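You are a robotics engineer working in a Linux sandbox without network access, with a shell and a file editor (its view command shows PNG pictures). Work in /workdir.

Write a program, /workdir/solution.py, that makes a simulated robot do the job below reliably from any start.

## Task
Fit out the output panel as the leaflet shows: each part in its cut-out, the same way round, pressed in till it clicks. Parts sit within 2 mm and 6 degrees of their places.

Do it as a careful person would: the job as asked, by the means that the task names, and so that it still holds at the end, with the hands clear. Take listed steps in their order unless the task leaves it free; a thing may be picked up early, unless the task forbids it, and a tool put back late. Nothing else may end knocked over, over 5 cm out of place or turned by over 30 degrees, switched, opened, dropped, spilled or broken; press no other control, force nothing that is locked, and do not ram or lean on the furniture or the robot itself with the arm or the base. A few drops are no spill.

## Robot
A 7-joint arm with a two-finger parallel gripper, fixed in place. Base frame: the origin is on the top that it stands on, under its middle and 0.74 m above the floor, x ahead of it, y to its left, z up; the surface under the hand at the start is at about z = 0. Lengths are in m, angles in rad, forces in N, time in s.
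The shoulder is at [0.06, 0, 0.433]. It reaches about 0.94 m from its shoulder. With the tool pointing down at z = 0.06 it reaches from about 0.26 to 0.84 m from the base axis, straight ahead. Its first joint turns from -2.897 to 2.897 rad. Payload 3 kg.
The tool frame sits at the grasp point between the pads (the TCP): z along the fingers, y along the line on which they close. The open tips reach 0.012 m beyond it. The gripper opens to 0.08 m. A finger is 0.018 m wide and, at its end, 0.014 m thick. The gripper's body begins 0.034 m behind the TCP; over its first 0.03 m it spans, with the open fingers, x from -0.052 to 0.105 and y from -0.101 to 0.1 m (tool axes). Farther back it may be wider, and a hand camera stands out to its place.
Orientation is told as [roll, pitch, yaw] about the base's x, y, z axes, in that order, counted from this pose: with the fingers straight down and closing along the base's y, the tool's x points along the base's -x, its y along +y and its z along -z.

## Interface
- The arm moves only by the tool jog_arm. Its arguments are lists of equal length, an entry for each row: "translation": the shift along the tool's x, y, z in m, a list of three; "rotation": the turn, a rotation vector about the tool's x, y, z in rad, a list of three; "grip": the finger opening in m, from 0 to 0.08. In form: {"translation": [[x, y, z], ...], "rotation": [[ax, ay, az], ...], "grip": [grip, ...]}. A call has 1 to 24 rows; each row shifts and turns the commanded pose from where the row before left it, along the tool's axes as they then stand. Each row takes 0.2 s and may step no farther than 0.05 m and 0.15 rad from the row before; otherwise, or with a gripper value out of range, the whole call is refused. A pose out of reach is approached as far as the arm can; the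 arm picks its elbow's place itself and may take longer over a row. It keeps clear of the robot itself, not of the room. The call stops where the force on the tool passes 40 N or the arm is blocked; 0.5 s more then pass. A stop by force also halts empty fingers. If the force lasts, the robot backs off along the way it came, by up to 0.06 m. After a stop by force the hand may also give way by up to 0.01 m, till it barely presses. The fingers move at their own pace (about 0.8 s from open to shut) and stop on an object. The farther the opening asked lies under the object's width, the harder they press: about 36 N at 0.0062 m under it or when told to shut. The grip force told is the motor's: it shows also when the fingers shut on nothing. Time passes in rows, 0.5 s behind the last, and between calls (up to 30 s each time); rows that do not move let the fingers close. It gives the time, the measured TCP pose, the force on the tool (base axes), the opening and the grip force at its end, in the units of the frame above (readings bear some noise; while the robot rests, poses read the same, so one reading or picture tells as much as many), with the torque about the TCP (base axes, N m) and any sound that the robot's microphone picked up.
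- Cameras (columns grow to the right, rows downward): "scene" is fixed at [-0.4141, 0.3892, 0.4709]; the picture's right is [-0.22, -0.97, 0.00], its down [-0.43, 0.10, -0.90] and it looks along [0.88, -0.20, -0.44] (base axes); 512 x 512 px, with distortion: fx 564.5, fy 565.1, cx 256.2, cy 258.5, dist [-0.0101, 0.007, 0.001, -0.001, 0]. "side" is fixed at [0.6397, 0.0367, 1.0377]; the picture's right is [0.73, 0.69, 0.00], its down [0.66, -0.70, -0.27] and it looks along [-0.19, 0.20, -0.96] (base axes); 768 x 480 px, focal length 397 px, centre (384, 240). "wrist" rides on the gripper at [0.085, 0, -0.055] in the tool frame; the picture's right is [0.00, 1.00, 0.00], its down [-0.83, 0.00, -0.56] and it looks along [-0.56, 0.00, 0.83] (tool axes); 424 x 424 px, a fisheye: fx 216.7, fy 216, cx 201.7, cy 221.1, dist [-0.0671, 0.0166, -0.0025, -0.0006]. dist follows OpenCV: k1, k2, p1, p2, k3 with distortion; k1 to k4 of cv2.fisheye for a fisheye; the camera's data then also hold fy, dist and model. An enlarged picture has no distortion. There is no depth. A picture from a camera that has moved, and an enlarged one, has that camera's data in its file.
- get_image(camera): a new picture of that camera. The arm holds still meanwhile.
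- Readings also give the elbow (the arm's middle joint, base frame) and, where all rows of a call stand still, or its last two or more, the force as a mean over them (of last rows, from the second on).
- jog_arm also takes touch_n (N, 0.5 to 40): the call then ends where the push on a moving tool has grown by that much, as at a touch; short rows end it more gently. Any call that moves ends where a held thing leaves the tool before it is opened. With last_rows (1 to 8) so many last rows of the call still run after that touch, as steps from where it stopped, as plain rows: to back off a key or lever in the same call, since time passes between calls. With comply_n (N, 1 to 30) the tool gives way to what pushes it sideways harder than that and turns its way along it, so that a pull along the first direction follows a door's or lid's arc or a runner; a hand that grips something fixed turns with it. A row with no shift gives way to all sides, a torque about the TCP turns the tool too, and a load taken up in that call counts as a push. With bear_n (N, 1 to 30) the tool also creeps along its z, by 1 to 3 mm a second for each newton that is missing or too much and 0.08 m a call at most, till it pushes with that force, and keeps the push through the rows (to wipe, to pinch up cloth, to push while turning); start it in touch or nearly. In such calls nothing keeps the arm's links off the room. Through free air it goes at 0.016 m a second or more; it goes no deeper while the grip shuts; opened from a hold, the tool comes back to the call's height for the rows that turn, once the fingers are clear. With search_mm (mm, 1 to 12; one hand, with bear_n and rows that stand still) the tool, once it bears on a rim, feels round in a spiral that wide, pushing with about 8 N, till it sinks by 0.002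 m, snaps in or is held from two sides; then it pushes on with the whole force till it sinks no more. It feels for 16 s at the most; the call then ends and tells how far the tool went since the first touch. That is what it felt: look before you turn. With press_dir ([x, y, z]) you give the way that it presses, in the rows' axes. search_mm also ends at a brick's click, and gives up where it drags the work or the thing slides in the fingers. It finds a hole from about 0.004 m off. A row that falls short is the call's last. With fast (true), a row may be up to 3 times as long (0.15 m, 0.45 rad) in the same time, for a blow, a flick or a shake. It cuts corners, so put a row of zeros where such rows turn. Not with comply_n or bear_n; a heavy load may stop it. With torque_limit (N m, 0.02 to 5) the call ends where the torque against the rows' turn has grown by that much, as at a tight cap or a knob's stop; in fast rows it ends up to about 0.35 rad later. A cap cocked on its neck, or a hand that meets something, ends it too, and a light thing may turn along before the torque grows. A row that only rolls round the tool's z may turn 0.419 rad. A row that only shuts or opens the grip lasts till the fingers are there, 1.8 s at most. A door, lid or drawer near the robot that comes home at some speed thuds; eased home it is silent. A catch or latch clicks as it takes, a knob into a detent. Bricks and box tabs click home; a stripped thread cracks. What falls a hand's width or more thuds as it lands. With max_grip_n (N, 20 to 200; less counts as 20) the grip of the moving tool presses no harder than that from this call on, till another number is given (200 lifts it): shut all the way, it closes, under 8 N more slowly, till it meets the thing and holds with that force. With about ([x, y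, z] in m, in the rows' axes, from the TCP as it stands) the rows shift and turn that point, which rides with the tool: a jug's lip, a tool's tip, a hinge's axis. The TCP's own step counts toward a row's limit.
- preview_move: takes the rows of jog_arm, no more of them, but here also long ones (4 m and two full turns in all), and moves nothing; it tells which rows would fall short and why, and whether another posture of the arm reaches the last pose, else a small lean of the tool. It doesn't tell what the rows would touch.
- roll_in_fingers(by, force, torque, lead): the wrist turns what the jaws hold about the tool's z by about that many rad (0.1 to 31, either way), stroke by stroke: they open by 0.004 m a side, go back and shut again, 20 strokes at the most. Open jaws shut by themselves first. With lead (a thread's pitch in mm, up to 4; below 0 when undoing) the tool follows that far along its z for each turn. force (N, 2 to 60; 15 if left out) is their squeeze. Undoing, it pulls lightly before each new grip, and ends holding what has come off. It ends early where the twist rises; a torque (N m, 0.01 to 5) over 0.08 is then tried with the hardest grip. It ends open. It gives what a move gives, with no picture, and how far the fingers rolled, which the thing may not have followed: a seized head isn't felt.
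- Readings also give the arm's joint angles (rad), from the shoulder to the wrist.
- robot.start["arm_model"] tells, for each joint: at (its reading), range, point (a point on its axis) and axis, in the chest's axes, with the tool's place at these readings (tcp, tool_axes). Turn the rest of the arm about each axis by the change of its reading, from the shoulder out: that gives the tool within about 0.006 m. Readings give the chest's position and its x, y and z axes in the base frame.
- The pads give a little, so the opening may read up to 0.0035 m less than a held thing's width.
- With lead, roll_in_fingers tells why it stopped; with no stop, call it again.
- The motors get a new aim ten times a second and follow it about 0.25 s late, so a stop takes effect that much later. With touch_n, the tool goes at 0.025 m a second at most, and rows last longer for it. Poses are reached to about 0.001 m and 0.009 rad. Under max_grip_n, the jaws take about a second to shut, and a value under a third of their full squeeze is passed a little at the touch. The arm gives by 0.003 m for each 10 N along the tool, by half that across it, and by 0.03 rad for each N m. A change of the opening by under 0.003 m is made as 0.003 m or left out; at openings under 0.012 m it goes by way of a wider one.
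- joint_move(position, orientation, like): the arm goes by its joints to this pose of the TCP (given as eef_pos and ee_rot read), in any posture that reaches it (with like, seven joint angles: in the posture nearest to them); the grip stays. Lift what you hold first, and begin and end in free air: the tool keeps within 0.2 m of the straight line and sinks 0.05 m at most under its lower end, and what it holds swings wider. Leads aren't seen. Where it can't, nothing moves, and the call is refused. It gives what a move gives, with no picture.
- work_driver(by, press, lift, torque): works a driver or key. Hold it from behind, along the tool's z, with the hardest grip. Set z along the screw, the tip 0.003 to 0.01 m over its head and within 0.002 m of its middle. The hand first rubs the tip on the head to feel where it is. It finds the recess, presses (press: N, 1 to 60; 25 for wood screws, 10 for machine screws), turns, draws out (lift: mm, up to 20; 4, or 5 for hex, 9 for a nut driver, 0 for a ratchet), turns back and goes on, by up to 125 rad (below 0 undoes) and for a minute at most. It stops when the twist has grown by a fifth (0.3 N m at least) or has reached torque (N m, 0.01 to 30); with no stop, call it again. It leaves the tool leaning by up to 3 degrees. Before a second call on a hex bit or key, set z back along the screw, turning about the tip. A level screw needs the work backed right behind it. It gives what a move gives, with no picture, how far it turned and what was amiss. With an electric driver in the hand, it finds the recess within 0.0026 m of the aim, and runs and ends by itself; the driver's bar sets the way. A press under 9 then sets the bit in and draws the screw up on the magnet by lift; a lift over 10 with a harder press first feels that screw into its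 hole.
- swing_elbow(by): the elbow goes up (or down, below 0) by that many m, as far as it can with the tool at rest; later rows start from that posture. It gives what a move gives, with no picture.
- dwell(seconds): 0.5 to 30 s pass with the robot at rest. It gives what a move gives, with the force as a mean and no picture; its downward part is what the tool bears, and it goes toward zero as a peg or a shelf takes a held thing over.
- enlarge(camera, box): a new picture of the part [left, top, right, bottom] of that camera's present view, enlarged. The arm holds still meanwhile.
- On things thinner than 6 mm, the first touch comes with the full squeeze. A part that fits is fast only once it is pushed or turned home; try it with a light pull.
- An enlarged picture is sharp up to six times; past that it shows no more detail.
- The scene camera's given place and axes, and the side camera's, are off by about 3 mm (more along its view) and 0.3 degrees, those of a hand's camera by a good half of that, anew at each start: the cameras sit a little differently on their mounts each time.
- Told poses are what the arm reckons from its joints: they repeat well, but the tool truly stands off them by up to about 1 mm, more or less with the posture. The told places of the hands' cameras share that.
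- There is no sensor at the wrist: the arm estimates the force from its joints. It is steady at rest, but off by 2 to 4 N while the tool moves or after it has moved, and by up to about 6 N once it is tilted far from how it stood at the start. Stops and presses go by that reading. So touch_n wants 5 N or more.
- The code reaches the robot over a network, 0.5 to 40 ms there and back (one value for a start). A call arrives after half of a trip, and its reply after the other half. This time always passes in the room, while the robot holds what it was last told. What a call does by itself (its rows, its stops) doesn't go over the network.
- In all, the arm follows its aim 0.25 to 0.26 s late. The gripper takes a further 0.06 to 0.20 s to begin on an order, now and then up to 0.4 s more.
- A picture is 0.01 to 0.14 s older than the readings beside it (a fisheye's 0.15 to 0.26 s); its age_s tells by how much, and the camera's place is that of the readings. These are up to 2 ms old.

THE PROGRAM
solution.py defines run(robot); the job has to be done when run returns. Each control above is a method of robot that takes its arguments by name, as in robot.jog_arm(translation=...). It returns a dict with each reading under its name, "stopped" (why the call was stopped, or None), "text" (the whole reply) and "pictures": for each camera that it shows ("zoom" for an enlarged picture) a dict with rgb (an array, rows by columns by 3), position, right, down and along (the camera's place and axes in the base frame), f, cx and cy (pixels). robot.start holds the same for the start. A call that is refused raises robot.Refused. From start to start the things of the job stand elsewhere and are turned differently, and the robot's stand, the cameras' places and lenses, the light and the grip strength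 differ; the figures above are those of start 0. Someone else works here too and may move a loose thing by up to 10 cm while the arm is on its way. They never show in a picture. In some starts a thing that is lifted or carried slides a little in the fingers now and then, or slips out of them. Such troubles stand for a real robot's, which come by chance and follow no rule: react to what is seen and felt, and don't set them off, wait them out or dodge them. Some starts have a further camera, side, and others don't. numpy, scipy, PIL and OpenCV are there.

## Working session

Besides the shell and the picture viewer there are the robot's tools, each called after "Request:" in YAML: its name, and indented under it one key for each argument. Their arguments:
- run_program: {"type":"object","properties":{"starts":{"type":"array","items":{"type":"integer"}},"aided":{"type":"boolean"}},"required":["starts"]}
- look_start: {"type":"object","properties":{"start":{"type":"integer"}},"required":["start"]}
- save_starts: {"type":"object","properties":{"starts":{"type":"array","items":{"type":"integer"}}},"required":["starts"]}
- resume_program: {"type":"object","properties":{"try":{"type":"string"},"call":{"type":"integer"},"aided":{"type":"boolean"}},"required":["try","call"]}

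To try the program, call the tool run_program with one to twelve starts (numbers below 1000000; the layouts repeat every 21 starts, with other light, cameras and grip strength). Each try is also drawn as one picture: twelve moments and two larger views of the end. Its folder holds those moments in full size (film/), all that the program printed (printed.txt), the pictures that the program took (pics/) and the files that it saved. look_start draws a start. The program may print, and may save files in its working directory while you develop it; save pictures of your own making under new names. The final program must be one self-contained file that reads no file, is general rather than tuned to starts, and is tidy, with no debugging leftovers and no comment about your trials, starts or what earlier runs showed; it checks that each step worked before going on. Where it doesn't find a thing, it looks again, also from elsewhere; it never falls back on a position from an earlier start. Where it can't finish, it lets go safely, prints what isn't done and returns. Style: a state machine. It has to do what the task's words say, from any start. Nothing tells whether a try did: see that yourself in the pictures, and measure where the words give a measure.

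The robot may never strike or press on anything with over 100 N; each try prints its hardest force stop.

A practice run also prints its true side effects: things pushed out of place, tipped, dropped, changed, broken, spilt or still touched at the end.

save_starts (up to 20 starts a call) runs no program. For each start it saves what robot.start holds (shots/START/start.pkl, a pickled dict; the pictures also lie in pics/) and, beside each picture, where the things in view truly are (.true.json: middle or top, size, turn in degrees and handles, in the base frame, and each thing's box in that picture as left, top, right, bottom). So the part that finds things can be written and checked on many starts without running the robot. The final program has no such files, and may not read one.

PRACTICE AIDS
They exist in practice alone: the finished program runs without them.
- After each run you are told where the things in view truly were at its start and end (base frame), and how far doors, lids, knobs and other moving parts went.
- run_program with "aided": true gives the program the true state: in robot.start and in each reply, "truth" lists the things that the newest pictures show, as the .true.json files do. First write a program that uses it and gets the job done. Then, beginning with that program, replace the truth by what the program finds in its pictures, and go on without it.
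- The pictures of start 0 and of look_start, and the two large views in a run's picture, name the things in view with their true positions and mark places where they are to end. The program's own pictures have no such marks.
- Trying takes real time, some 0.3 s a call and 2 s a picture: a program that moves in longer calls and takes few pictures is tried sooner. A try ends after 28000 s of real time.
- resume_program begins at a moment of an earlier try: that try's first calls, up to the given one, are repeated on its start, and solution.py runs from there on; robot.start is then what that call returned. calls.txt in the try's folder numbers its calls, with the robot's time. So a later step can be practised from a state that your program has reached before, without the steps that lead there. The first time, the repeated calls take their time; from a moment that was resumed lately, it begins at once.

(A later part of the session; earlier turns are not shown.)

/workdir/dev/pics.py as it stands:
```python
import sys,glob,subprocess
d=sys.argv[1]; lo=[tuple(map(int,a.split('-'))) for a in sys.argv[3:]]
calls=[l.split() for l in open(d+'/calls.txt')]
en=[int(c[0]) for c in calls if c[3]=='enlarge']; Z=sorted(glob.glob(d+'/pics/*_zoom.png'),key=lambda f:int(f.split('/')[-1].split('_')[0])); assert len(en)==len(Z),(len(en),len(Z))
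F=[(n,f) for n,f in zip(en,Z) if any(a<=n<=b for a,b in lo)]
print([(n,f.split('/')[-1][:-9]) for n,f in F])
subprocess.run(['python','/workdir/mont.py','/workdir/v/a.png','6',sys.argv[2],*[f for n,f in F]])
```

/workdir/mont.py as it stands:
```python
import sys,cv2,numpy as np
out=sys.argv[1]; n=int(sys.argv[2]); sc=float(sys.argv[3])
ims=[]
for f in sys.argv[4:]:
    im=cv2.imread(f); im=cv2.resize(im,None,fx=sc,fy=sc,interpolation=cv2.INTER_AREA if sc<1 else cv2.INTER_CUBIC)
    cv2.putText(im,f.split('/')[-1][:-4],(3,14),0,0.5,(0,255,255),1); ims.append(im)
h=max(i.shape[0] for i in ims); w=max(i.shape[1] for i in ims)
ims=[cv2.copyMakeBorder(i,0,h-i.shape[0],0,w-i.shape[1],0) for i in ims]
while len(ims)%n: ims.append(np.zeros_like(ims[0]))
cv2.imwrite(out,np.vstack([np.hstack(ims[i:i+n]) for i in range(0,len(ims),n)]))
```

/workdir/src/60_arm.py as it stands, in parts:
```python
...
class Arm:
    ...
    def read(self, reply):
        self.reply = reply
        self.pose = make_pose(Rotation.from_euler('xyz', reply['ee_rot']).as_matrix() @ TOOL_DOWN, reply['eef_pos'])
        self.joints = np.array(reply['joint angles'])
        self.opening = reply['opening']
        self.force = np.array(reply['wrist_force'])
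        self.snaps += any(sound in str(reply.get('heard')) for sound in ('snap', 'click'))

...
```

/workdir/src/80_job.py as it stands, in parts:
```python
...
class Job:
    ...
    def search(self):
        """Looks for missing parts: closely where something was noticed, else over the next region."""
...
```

```bash
cd /workdir && grep -A1 "== grip" runs/057_start200/log.txt | sed -n 13,40p | cut -c1-200; python dev/pics.py runs/057_start200 0.52 286-293 323-330 343-350 363-370 403-410 423-430
```

```text
== grip real=404 #293 module(164.6,-62.2,23.4 t83)
  #294 jog_arm t=327.8 real=404+2.1 {'max_grip_n': 30.0, 'n': 1, 'g': 0.0} [0.5675, 0.2082, 0.0387] F=[0.4, 2.1, -0.2] op=0.0 {'mean force': [0.42, 2.1, -0.15]}
--
== grip real=460 #330 module(165.4,-43.7,23.7 t83)
  #331 jog_arm t=380.7 real=460+2.5 {'max_grip_n': 30.0, 'n': 1, 'g': 0.0} [0.5732, 0.2362, 0.0354] F=[0.7, 0.3, -0.5] op=0.0426 {'mean force': [0.69, 0.43, -0.5]}
--
== grip real=487 #350 module(161.9,-47.0,24.4 t84)
  #351 jog_arm t=406.6 real=487+2.3 {'max_grip_n': 30.0, 'n': 1, 'g': 0.0} [0.5697, 0.2327, 0.0354] F=[2.3, 1.0, -0.1] op=0.0426 {'mean force': [2.3, 1.0, -0.17]}
--
== grip real=516 #370 module(159.4,-50.5,23.7 t83)
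  #371 jog_arm t=433.6 real=516+2.6 {'max_grip_n': 30.0, 'n': 1, 'g': 0.0} [0.5662, 0.229, 0.0355] F=[0.9, 1.3, 0.5] op=0.0426 {'mean force': [1.03, 1.3, 0.55]}
--
== grip real=543 #390 module(156.3,-54.0,23.6 t84)
  #391 jog_arm t=460.2 real=543+2.5 {'max_grip_n': 30.0, 'n': 1, 'g': 0.0} [0.5626, 0.2273, 0.0362] F=[0.4, 3.2, 2.8] op=0.0426 {'mean force': [0.35, 2.54, 1.37]}
--
== grip real=570 #410 module(156.5,-58.5,23.7 t84)
  #411 jog_arm t=486.4 real=570+3.1 {'max_grip_n': 30.0, 'n': 1, 'g': 0.0} [0.5615, 0.2237, 0.0346] F=[-1.7, -0.6, 0.1] op=0.0426 {'mean force': [-1.53, -0.41, 0.05]}
--
== grip real=601 #430 module(156.6,-63.7,23.5 t84)
  #431 jog_arm t=513.5 real=601+2.6 {'max_grip_n': 30.0, 'n': 1, 'g': 0.0} [0.5661, 0.2247, 0.0297] F=[1.9, 0.5, 1.3] op=0.0304 {'mean force': [1.82, 0.47, 1.28]}
--
== grip real=665 #472 module(130.3,-158.8,8.5 t84)
  #473 jog_arm t=563.8 real=665+1.8 {'max_grip_n': 30.0, 'n': 1, 'g': 0.0} [0.5417, 0.1438, 0.022] F=[-0.4, -2.9, -0.6] op=0.0352 {'mean force': [-0.5, -2.86, -0.63]}
--
== grip real=718 #501 module(91.7,-165.7,14.3 t0)
  #502 jog_arm t=608.8 real=718+1.4 {'max_grip_n': 30.0, 'n': 1, 'g': 0.0} [0.4971, 0.1236, 0.031] F=[0.2, 1.0, 0.5] op=0.0208 {'mean force': [0.17, 1.07, 0.47]}
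--
== grip real=811 #569 switch(224.3,-146.9,14.9 t84)
[(289, '323'), (293, '327'), (326, '363'), (330, '367'), (346, '384'), (350, '388'), (366, '405'), (370, '409'), (406, '447'), (410, '452'), (426, '468'), (430, '473')]
```

View /workdir/v/a.png

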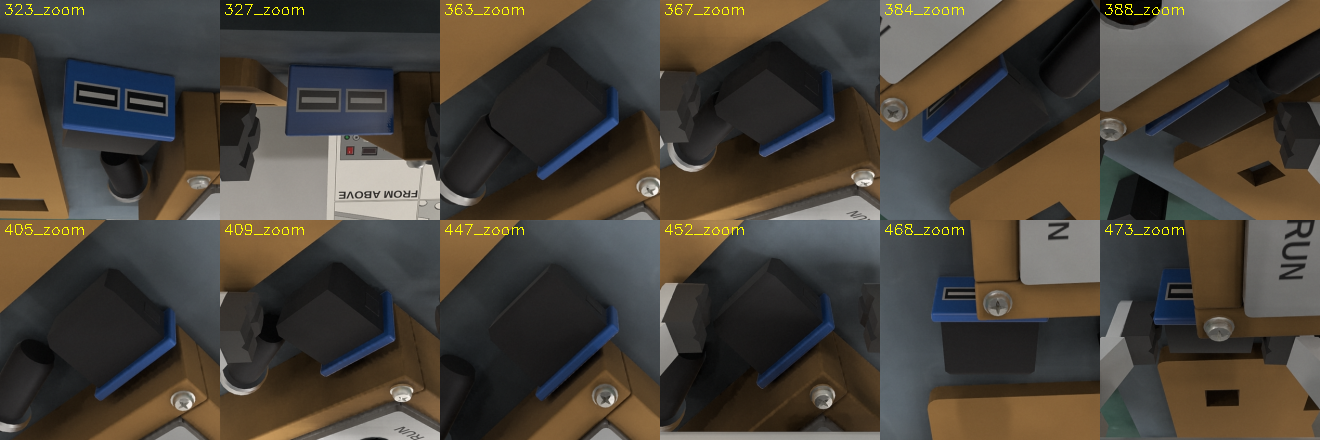

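```bash
cd /workdir/dev && cat > w1.py <<'E'
import re,glob,collections
ok=collections.Counter(); 
for f in sorted(glob.glob('/workdir/runs/02[2-9]_*/log.txt')+glob.glob('/workdir/runs/0[345]*/log.txt')):
    L=open(f).read().splitlines()
    for i,l in enumerate(L):
        m=re.match(r'\s+move (\w+) w=(\d+) open=(\d+).*tw=(\d+)',l)
        if m: mv=m; name=L[i-1].split()[4].split('(')[0]
        if l.startswith('== grip'):
            op=float(re.search(r'op=([\d.]+)',L[i+1])[1])*1000; w=int(mv[2]); tw=int(round(int(mv[4])/15)*15)
            r='ok' if -3.5<op-w<2.4 else 'wide' if op>w else 'miss'
            ok[(tw,r)]+=1
            if r!='ok': print(f[14:26],name,mv[1],'w',w,'open',mv[3],'tw',mv[4],'got',round(op,1))
print(sorted(ok.items()))
E
python w1.py
```

```text
022_start91/ breaker T84 w 22 open 68 tw 45 got 16.5
022_start91/ breaker T85 w 22 open 68 tw 45 got 15.4
023_start97/ switch T65 w 32 open 64 tw 46 got 36.7
028_start112 breaker T84 w 22 open 68 tw 45 got 16.4
037_start139 switch T66 w 32 open 65 tw 46 got 38.1
037_start139 switch T63 w 32 open 57 tw 31 got 36.0
039_start159 outlet T0 w 46 open 78 tw 45 got 63.7
039_start159 outlet T0 w 46 open 78 tw 45 got 63.7
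041_start159 outlet T0 w 46 open 76 tw 30 got 61.2
041_start159 outlet T0 w 46 open 76 tw 30 got 61.4
041_start159 outlet T0 w 46 open 76 tw 30 got 61.4
057_start200 module T83 w 36 open 56 tw 15 got 0.0
057_start200 module T83 w 29 open 66 tw 46 got 42.6
057_start200 module T84 w 29 open 66 tw 45 got 42.6
057_start200 module T83 w 29 open 66 tw 45 got 42.6
057_start200 module T84 w 29 open 57 tw 45 got 42.6
057_start200 module T84 w 29 open 56 tw 45 got 42.6
[((0, 'ok'), 794), ((15, 'miss'), 1), ((15, 'ok'), 34), ((30, 'ok'), 13), ((30, 'wide'), 4), ((45, 'miss'), 3), ((45, 'ok'), 6), ((45, 'wide'), 9)]
```

```bash
cd /workdir && cmp solution.py dev/built_057.py && echo same && python dev/lint.py; wc -l solution.py src/*; ls
```

```text
same
undefined []
  2374 solution.py
    18 src/00_head.py
    87 src/10_geometry.py
   216 src/15_shapes.py
   117 src/20_things.py
   119 src/30_kinematics.py
   237 src/40_vision.py
    99 src/50_bench.py
   364 src/55_recognition.py
   251 src/60_arm.py
   385 src/70_planning.py
   461 src/80_job.py
  4728 total
dev
mont.py
old
pics
runs
shots
solution.py
src
start0
v
```

```bash
cd /workdir && cat src/80_job.py
```

```text
# ---------------------------------------------------------------------------------------------
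# The job
# ---------------------------------------------------------------------------------------------

GRIP_FORCE, DRAG_FORCE, INSERT_FORCE, PRESS_FORCE = 30.0, 5.0, 10.0, 30.0
CATCH_HEIGHT = 12.5 * MM    # a part that stands less proud than this is held by its catches
HOVER = 2.5 * MM            # of a part's foot over the panel, while it is lined up
PICKS_PER_PART, PRESSES_PER_PART = 14, 5
REGIONS = [(-250, 0), (270, 0), (10, -130), (10, 130), (-300, -250), (300, -250), (-480, 0), (480, 0)]


class Stuck(Exception):
    """The job cannot go on."""


def likely_holds(hold, grasp):
    """A part's poses in the tool's frame once the jaws have centred it and turned it square, or not quite."""
    pad = carry(hold @ grasp, 5 * MM * Z)
    across = hold[:3, :3] @ grasp[:3, 1]
    squaring = unit(np.cross(across, Y)) * angle_between(across, Y)
    return [nudge(hold, np.r_[-pad[1] * Y, share * squaring], pad) for share in (1, 0.75, 0.5, 0.25, 0)]


class Job:
    """A state machine: each state is a method that does one step, checks it and returns the next."""

    def __init__(self, robot):
        self.arm = Arm(robot)
        self.rng = np.random.default_rng(0)
        self.bench = None
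        self.hints, self.regions, self.sweeps = [], list(REGIONS), 0
        self.awkward = []                       # where the parts lie that the hand could not get at
        self.part = self.move = None
        self.hold, self.other_holds = None, []  # the held part's pose in the tool's frame
        self.pallet = None                      # as it shows from over the cut-out in hand
        self.proud = 0.0                        # by how much a pressed part stands over its seat
        self.picks = self.presses = self.snaps = 0

    def run(self):
        state = self.rise
        while state:
            try:
                state = state()
            except Exception as reason:         # whatever stops the job, the hand lets go safely
                print(f'Cannot go on: {reason}')
                state = None if state == self.let_go else self.let_go
        self.report()

    @property
    def slot(self):
        """The next cut-out in the leaflet's order."""
        return next((slot for slot in SLOTS if self.bench is None or slot not in self.bench.fitted), None)

    # --- Finding the way about -------------------------------------------------------------------

    def rise(self):
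        """Lifts the hand for a wide view and brings the arm away from the post on its stand."""
        arm = self.arm
        arm.grip = 0.0
        arm.line(raised(arm.pose, max(0.02, 0.38 - arm.pose[2, 3])), 0.04)
        for _ in range(8):
            if clearance(arm_boxes(arm.joints[None]), POST_BOX, 0.08)[0] > 0.07:
                break
            arm.line(nudge(arm.aim, np.r_[0, 0, 0, 0, 0, -0.15 * np.sign(arm.joints[0])], SHOULDER), 0.04)
        return self.locate_pallet

    def locate_pallet(self):
        arm = self.arm
        for heading in (None, 0.0, 0.8, -0.8):
            if heading is not None:
                arm.travel(np.array([heading, -0.2, 0, 2.2, 0, 1.15, 0]), STAND_BOXES)
            view = arm.overview()
            pallet, score = find_pallet(view)
            pallet, support = fit_edges([view], FIXTURE, pallet, (10, 7, 5, 4), free=(1, 1, 0, 0, 0, 1))
            if score > 0.3 and support > 0.45:
                self.bench = Bench(pallet)
                return self.locate_leaflet
        raise Stuck('the panel is nowhere to be seen')

    def locate_leaflet(self):
        """Finds the board that the leaflet stands on, so as to keep clear of it."""
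        bench, views = self.bench, []
        for slants in ((20, 20), (35, 5)):
            views += self.arm.look_round(bench, [bench.point(x, 200, 80) for x in (-130, 130)], 0.2, 0.48, slants)
            leaflet, support = find_leaflet(views, bench.pallet)
            if support > 0.35:
                bench.leaflet = leaflet
                break
        return self.measure_panel

    def measure_panel(self):
        bench, views = self.bench, []
        for enough, slants in ((0.7, (35, 5, 48, 20)), (0.3, (20, 35, 20, 35))):
            views += self.arm.look_round(bench, bench.panel_halves, 0.065, 0.22, slants)
            pallet, mount, share = calibrate(views, bench.pallet)
            if share > enough:
                bench.pallet, self.arm.mount = pallet, mount
                bench.white = panel_colour(views, bench)
                return self.choose
        raise Stuck('the cut-outs of the panel cannot be made out')

    # --- Finding the parts -----------------------------------------------------------------------

    def choose(self):
        """Decides which part to deal with next."""
        bench, slot = self.bench, self.slot
        if slot is None:
            return self.final_check
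        options = [part for part in bench.loose if part.kind is slot.kind]
        if not options or any(map(bench.missing, KINDS)) and (self.hints or self.regions):
            return self.search
        self.part = min(options, key=lambda part: part.tilt)
        return self.inspect

    def search(self):
        """Looks for missing parts: closely where something was noticed, else over the next region."""
        bench = self.bench
        if self.hints:
            self.look_closely(self.hints.pop(0))
        elif self.regions:
            x, y = self.regions.pop(0)
            tiles = [bench.point(x + i, y + j, 15) for i in (-90, 90) for j in (-100, 100)]
            slants = (35, 5, 48) if self.sweeps else (20, 20, 35)
            views = self.arm.look_round(bench, tiles, 0.12, 0.38, slants)
            self.hints = interpret(views, bench, bench.point(x, y, 0), (200, 220), self.rng)[1][:6]
        elif self.sweeps < 2:
            self.regions, self.sweeps = list(REGIONS), self.sweeps + 1
        else:
            raise Stuck(f'no {self.slot.kind.name} can be found')
        return self.choose

    def look_closely(self, point, slants=(35, 35, 35)):
        views = self.arm.look_round(self.bench, [point], 0.05, 0.19, slants)
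        return interpret(views, self.bench, point, (45, 45), self.rng)[0]

    def inspect(self):
        """Measures just how the chosen part lies."""
        kind, point = self.part.kind, self.part.centre
        for slants in ((35, 35, 35), (5, 20, 48, 48)):
            found = [part for part in self.look_closely(point, slants) if part.kind is kind]
            if found:
                self.part = min(found, key=lambda part: length(part.centre - point))
                if self.part.facing_known or self.part.tilt > 5 * DEG:
                    return self.plan
        return self.plan if found else self.lose(point)

    def lose(self, point):
        """Forgets a part that is no longer where it was, and has it looked for round a point."""
        if self.part in self.bench.loose:
            self.bench.loose.remove(self.part)
        self.arm.load = self.hold = None
        self.count_pick()
        self.hints, self.sweeps = [], 0
        self.regions = [carry(invert(self.bench.pallet), point)[:2] / MM, *REGIONS]
        return self.choose

    def count_pick(self):
        self.picks += 1
        if self.picks > PICKS_PER_PART:
            raise Stuck(f'too many tries at the {self.slot.kind.name}')

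    # --- Taking a part ---------------------------------------------------------------------------

    def plan(self):
        """Plans to fit the part or to stand it up; if it is hemmed in, turns to a neighbour first."""
        bench, part, slot = self.bench, self.part, self.slot
        self.count_pick()
        self.move = plan_move(part, slot, bench)
        if self.move:
            return self.reach
        self.awkward.append(part.centre)
        others = [other for other in bench.loose if length(other.centre - self.awkward[0]) < 0.12
                  and all(length(other.centre - point) > 8 * MM for point in self.awkward)]
        self.part = min(others or bench.loose, key=lambda other: length(other.centre - self.awkward[0]))
        return self.inspect if others else self.drag

    def drag(self):
        """Draws a part that cannot be picked up along the ground to a better place."""
        arm, bench, part = self.arm, self.bench, self.part
        way, planned, self.awkward = plan_drag(part, bench), part.centre, []
        if way is None and not bench.tried:
            raise Stuck(f'the hand cannot get at the {part.kind.name}')
        if way is None:
            bench.tried = []
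            return self.plan
        station, lane = way.station, (way.station.mouth - way.station.tool)[:3, 3]
        arm.set_grip(station.opening)
        bench.tried.append(station.tool)
        if not arm.travel(station.joints, bench.obstacles()) or not self.still_there([self.glance()]):
            return self.inspect
        tool = shift(part.centre - planned) @ station.tool
        if arm.line(tool if way.pinched else shift(0.08 * lane) @ tool, 5 * MM, touch_n=10):
            if way.pinched:
                arm.set_grip(0, max_grip_n=GRIP_FORCE)
            else:
                arm.push_down(tool[2, 3] - 5 * MM, DRAG_FORCE)
            arm.line(shift(way.pull) @ arm.aim, 3 * MM, touch_n=15)
            arm.set_grip(station.opening)
            part.pose = shift(way.pull / 2) @ part.pose
        arm.line(shift(lane) @ arm.pose, 5 * MM)
        return self.inspect

    def glance(self):
        """A picture of the part from where the hand is."""
        self.arm.settle()
        return self.arm.close_up(self.part.centre, self.part.kind.shape.radius + 12 * MM)

    def still_there(self, views):
        """Checks the part against the newest view, and corrects its place from all of them."""
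        bench, part = self.bench, self.part
        shape, screens, reaches = part.kind.shape, bench.scenery(without=[part]), (2.5, 1.5, 1, 0.7)
        area, shown = skin_of(part.kind, 400).agreement(part.pose, [Evidence(views[-1], bench, without=[part])])
        pose, support = fit_edges(views[-1:], shape, part.pose, reaches, screens, (1, 1, 0, 0, 0, 0))
        if shown > 80 and support + max(area / shown, -0.1) < 0.5:
            return False
        if len(views) > 1:
            pose, support = fit_edges(views, shape, part.pose, reaches, screens, (1, 1, 1, 0, 0, 0))
        if support > 0.35 and pose_gap(pose, part.pose)[0] < 4 * MM:
            part.pose = pose
        return True

    def reach(self):
        """Brings the open jaws round the part."""
        arm, part, pick = self.arm, self.part, self.move.pick
        planned = part.centre
        arm.set_grip(pick.opening)
        self.bench.tried.append(pick.tool)
        if not arm.travel(pick.joints, self.bench.obstacles()):
            return self.inspect
        views = [self.glance()]
        if not self.still_there(views):
            return self.inspect
        tool = shift(part.centre - planned) @ pick.tool
        arm.line(shift(0.75 * (pick.mouth - pick.tool)[:3, 3]) @ tool)
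        arm.line(tool, 5 * MM, touch_n=10)
        if pose_gap(arm.pose, tool)[0] < 3 * MM and self.still_there([*views, self.glance()]):
            return self.grip
        return self.withdraw

    def withdraw(self):
        """Takes the open hand back from the part."""
        self.arm.set_grip(self.move.pick.opening)
        self.arm.line(self.move.pick.mouth)
        return self.inspect

    def grip(self):
        """Closes the jaws and lifts the part."""
        arm, part, grasp = self.arm, self.part, self.move.grasp
        holds = likely_holds(invert(arm.pose) @ part.pose, grasp.poses[0])
        arm.set_grip(0, max_grip_n=GRIP_FORCE)
        if not -3.5 * MM < arm.opening - grasp.widths[0] < 2 * MM:
            return self.withdraw
        self.hold, self.other_holds, self.awkward = holds[0], holds[1:], []
        if not arm.line(self.move.pick.mouth, 5 * MM, touch_n=15) and self.holding:
            arm.line(raised(arm.pose, LANE / 2), 5 * MM)
        return self.carry_over

    # --- Carrying it -----------------------------------------------------------------------------

    @property
    def holding(self):
        return self.arm.opening > 6 * MM

    def measure_hold(self):
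        """Sees how the part sits in the jaws; tells how far it has slid and turned."""
        arm, part, before = self.arm, self.part, self.hold
        part.pose = arm.pose @ self.hold
        view = self.glance()
        part.pose = arm.pose @ self.hold
        pose, support = find_in_hand(view, part, arm.pose @ np.array([self.hold, *self.other_holds]), self.bench)
        self.other_holds = []
        if support > 0.35:
            part.pose = pose
        self.hold = invert(arm.pose) @ part.pose
        arm.load = part.kind.boxes.at(self.hold)
        return pose_gap(before, self.hold)

    def carry_over(self):
        """Takes the part to the mouth of the lane that leads to its goal."""
        arm, bench, part, move = self.arm, self.bench, self.part, self.move
        failures = 0
        for _ in range(6):
            self.measure_hold()
            if not self.holding:
                return self.lose(arm.pose[:3, 3])
            slid, turned = pose_gap(invert(self.hold), move.grasp.poses[0])
            if failures > 1 or slid > 1.5 * MM or turned > 4 * DEG:
                move.grasp.poses[0] = invert(self.hold)
                slot = move.placing.slot if failures < 2 else None
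                move.placing = (slot and plan_seating(part, move.grasp, slot, bench)
                                or plan_placing(part, move.grasp, np.zeros(1), bench)[1] or move.placing)
            station = move.placing.station
            away, askew = pose_gap(arm.pose, station.mouth)
            if away < 8 * MM and askew < 5 * DEG:
                return self.line_up if move.placing.slot else self.set_down
            if not arm.travel(station.joints, bench.obstacles(without=[part])) and self.holding:
                bench.tried.append(station.tool)
                failures += 1
        self.put_down_here()
        return self.lose(arm.pose[:3, 3])

    def set_down(self):
        """Lowers the part till it touches, and lets it go."""
        arm, placing = self.arm, self.move.placing
        tool = placing.goal @ invert(self.hold)
        if arm.line(raised(tool, 4 * MM), 5 * MM, touch_n=10):
            arm.line(raised(tool, -3 * MM), 0.7 * MM, touch_n=5)
        if not self.holding:
            return self.lose(arm.pose[:3, 3])
        self.part.pose = arm.pose @ self.hold
        self.release(placing.station.opening)
        arm.line(placing.station.mouth)
        return self.inspect if self.part.kind is self.slot.kind else self.choose

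    def release(self, opening):
        self.arm.set_grip(opening)
        self.arm.load = self.hold = None

    def put_down_here(self):
        """Lowers what the hand holds till it touches, and lifts the empty hand."""
        arm = self.arm
        if self.hold is not None and self.holding:
            arm.line(raised(arm.pose, -arm.pose[2, 3]), 2 * MM, touch_n=6)
            self.release(arm.opening + 10 * MM)
        arm.line(raised(arm.pose, LANE), 5 * MM, touch_n=10)

    # --- Fitting it ------------------------------------------------------------------------------

    @property
    def seat(self):
        """The pose that the part is to have in its cut-out."""
        placing = self.move.placing
        facing = make_pose(self.bench.pallet[:3, :3].T @ placing.goal[:3, :3])
        return self.pallet @ placing.slot.seat @ facing

    def sight_panel(self, heights, reaches):
        """Corrects the panel's place by a picture that shows it along with the held part."""
        bench, slot = self.bench, self.move.placing.slot
        view = self.arm.close_up(bench.point(slot.x, slot.y, PANEL_TOP), 0.06)
        screens = [(part.kind.shape, part.pose) for part in bench.parts()]
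        pallet, support = max((fit_edges([view], PANEL_EDGES, raised(self.pallet, height * MM), reaches, screens,
                                         (1, 1, 1, 0, 0, 1)) for height in heights), key=lambda fit: fit[1])
        if support > 0.65:
            self.pallet = pallet

    def line_up(self):
        """Holds the part just over its cut-out."""
        arm = self.arm
        self.pallet, self.snaps = self.bench.pallet, arm.snaps
        self.sight_panel((0, -2.5, 2.5), (2.5, 1.8, 1.2, 0.7, 0.5))
        for _ in range(3):
            arm.line(raised(self.seat, self.part.kind.neck * MM + HOVER) @ invert(self.hold), 5 * MM, touch_n=10)
            slid, turned = self.measure_hold()
            if not self.holding:
                return self.lose(arm.pose[:3, 3])
            if slid > 3 * MM or turned > 6 * DEG:
                break
            self.sight_panel((0,), (1.5, 1, 0.7, 0.5))
            if length((self.part.pose - self.seat)[:2, 3]) < 2 * MM:
                return self.insert
        return self.back_off

    def back_off(self):
        """Lifts the part off the panel again, for a new start."""
        self.count_pick()
        self.arm.line(raised(self.arm.pose, 40 * MM))
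        return self.carry_over

    def insert(self):
        """Lowers the part into the cut-out, feeling for it if need be; lets go only once it is well inside."""
        arm, placing = self.arm, self.move.placing
        seated = self.seat @ invert(self.hold)
        on_rim = raised(seated, self.part.kind.neck * MM)
        goal = raised(seated, (placing.goal - self.bench.pallet @ placing.slot.seat)[2, 3])
        deep_enough = max(goal[2, 3] + 1.5 * MM, seated[2, 3] + CATCH_HEIGHT)
        arm.line(raised(on_rim, HOVER + 1 * MM))
        arm.push_down(goal[2, 3], INSERT_FORCE)
        arm.ease_off()
        if self.holding and arm.pose[2, 3] > deep_enough:
            arm.feel_for_hole()
        if not self.holding:
            return self.lose(arm.pose[:3, 3])
        if arm.pose[2, 3] > deep_enough or length((arm.pose - goal)[:2, 3]) > 6 * MM:
            return self.back_off
        self.proud, self.presses = arm.pose[2, 3] - seated[2, 3], 0
        self.release(placing.station.opening)
        arm.line(raised(arm.aim, 22 * MM))
        return self.press

    def press(self):
        """Pushes the part home with the fingertips, sparing any control on it."""
        arm, kind, axes = self.arm, self.part.kind, self.move.placing.station.tool[:3, :3]
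        top = carry(self.seat, (kind.face if np.isfinite(kind.ledge) else kind.height) * MM * Z)
        tip = np.array([-5 * MM * np.sign(axes[2, 0]) * (abs(axes[2, 0]) > 4 * DEG), 0, FINGERTIP])
        tool = make_pose(axes, top - axes @ tip)
        arm.set_grip(self.move.grasp.widths[0] - 2 * kind.ledge * MM)
        arm.line(raised(tool, max(arm.pose[2, 3] - tool[2, 3], 20 * MM)))
        arm.line(raised(tool, max(self.proud, 0) + 4 * MM), 3 * MM, touch_n=8)
        if arm.pose[2, 3] - tool[2, 3] < kind.neck * MM:
            arm.push_down(tool[2, 3] - 4 * MM, PRESS_FORCE, wobble=min(self.presses, 2) * 0.6 * MM)
        self.proud, self.presses = arm.pose[2, 3] - tool[2, 3], self.presses + 1
        arm.line(raised(arm.aim, tool[2, 3] - arm.aim[2, 3] + 45 * MM))
        return self.verify

    def sits_right(self, slot, views):
        """Whether the views show a part in this slot, the right way round and not standing proud."""
        kind, seat = slot.kind, self.bench.pallet @ slot.seat
        screens, merits = [(SHEET_SCREEN, self.bench.pallet)], []
        for guess in raised(seat, np.array([0, 4, 8, 12]) * MM):
            pose, support = fit_edges(views, kind.shape, guess, (1.5, 1, 0.7), screens, (1, 1, 0, 0, 0, not kind.round))
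            merits.append(support - 0.1 * pose_gap(pose, guess)[0] / MM)
        shown = Part(kind, seat)
        settle_facing(shown, views, screens)
        return merits[0] > max(0.25, max(merits) - 0.15) and pose_gap(shown.pose, seat)[1] < 45 * DEG

    def verify(self):
        """Checks by sound, depth and sight that the part is home.

        The fewer the signs, the more presses it gets before they count.  A part that sticks in
        its catches is never pulled out, as the panel would come with it.
        """
        bench, part, slot = self.bench, self.part, self.move.placing.slot
        part.pose = bench.pallet @ slot.seat
        clicked, flush = self.arm.snaps > self.snaps, -2.5 * MM < self.proud < 3.5 * MM
        in_place = self.sits_right(slot, [self.glance()])
        signs = np.count_nonzero([clicked, flush, in_place])
        if (clicked or signs == 2) and signs + self.presses > 3:
            bench.loose.remove(part)
            bench.fitted[slot] = part
            self.picks, bench.tried = 0, []
            print(f'Fitted: {slot.kind.name}' + ('' if clicked else ' (no click was heard)'))
            return self.choose
        caught = clicked or -2.5 * MM < self.proud < CATCH_HEIGHT
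        if self.presses < (PRESSES_PER_PART if caught else 2):
            return self.press
        if caught:
            raise Stuck(f'the {slot.kind.name} does not go home')
        part.pose = raised(part.pose, max(self.proud, 0))
        return self.inspect

    # --- Ending ----------------------------------------------------------------------------------

    def final_check(self):
        bench = self.bench
        views = self.arm.look_round(bench, bench.panel_halves, 0.065, 0.25, (35, 20))
        for slot in SLOTS:
            if not self.sits_right(slot, views):
                del bench.fitted[slot]
        return None

    def let_go(self):
        self.put_down_here()
        return None

    def report(self):
        left = [slot.kind.name for slot in SLOTS if self.bench is None or slot not in self.bench.fitted]
        print(f'Not fitted: {", ".join(left)}' if left else 'All parts are fitted.')


def run(robot):
    Job(robot).run()
```

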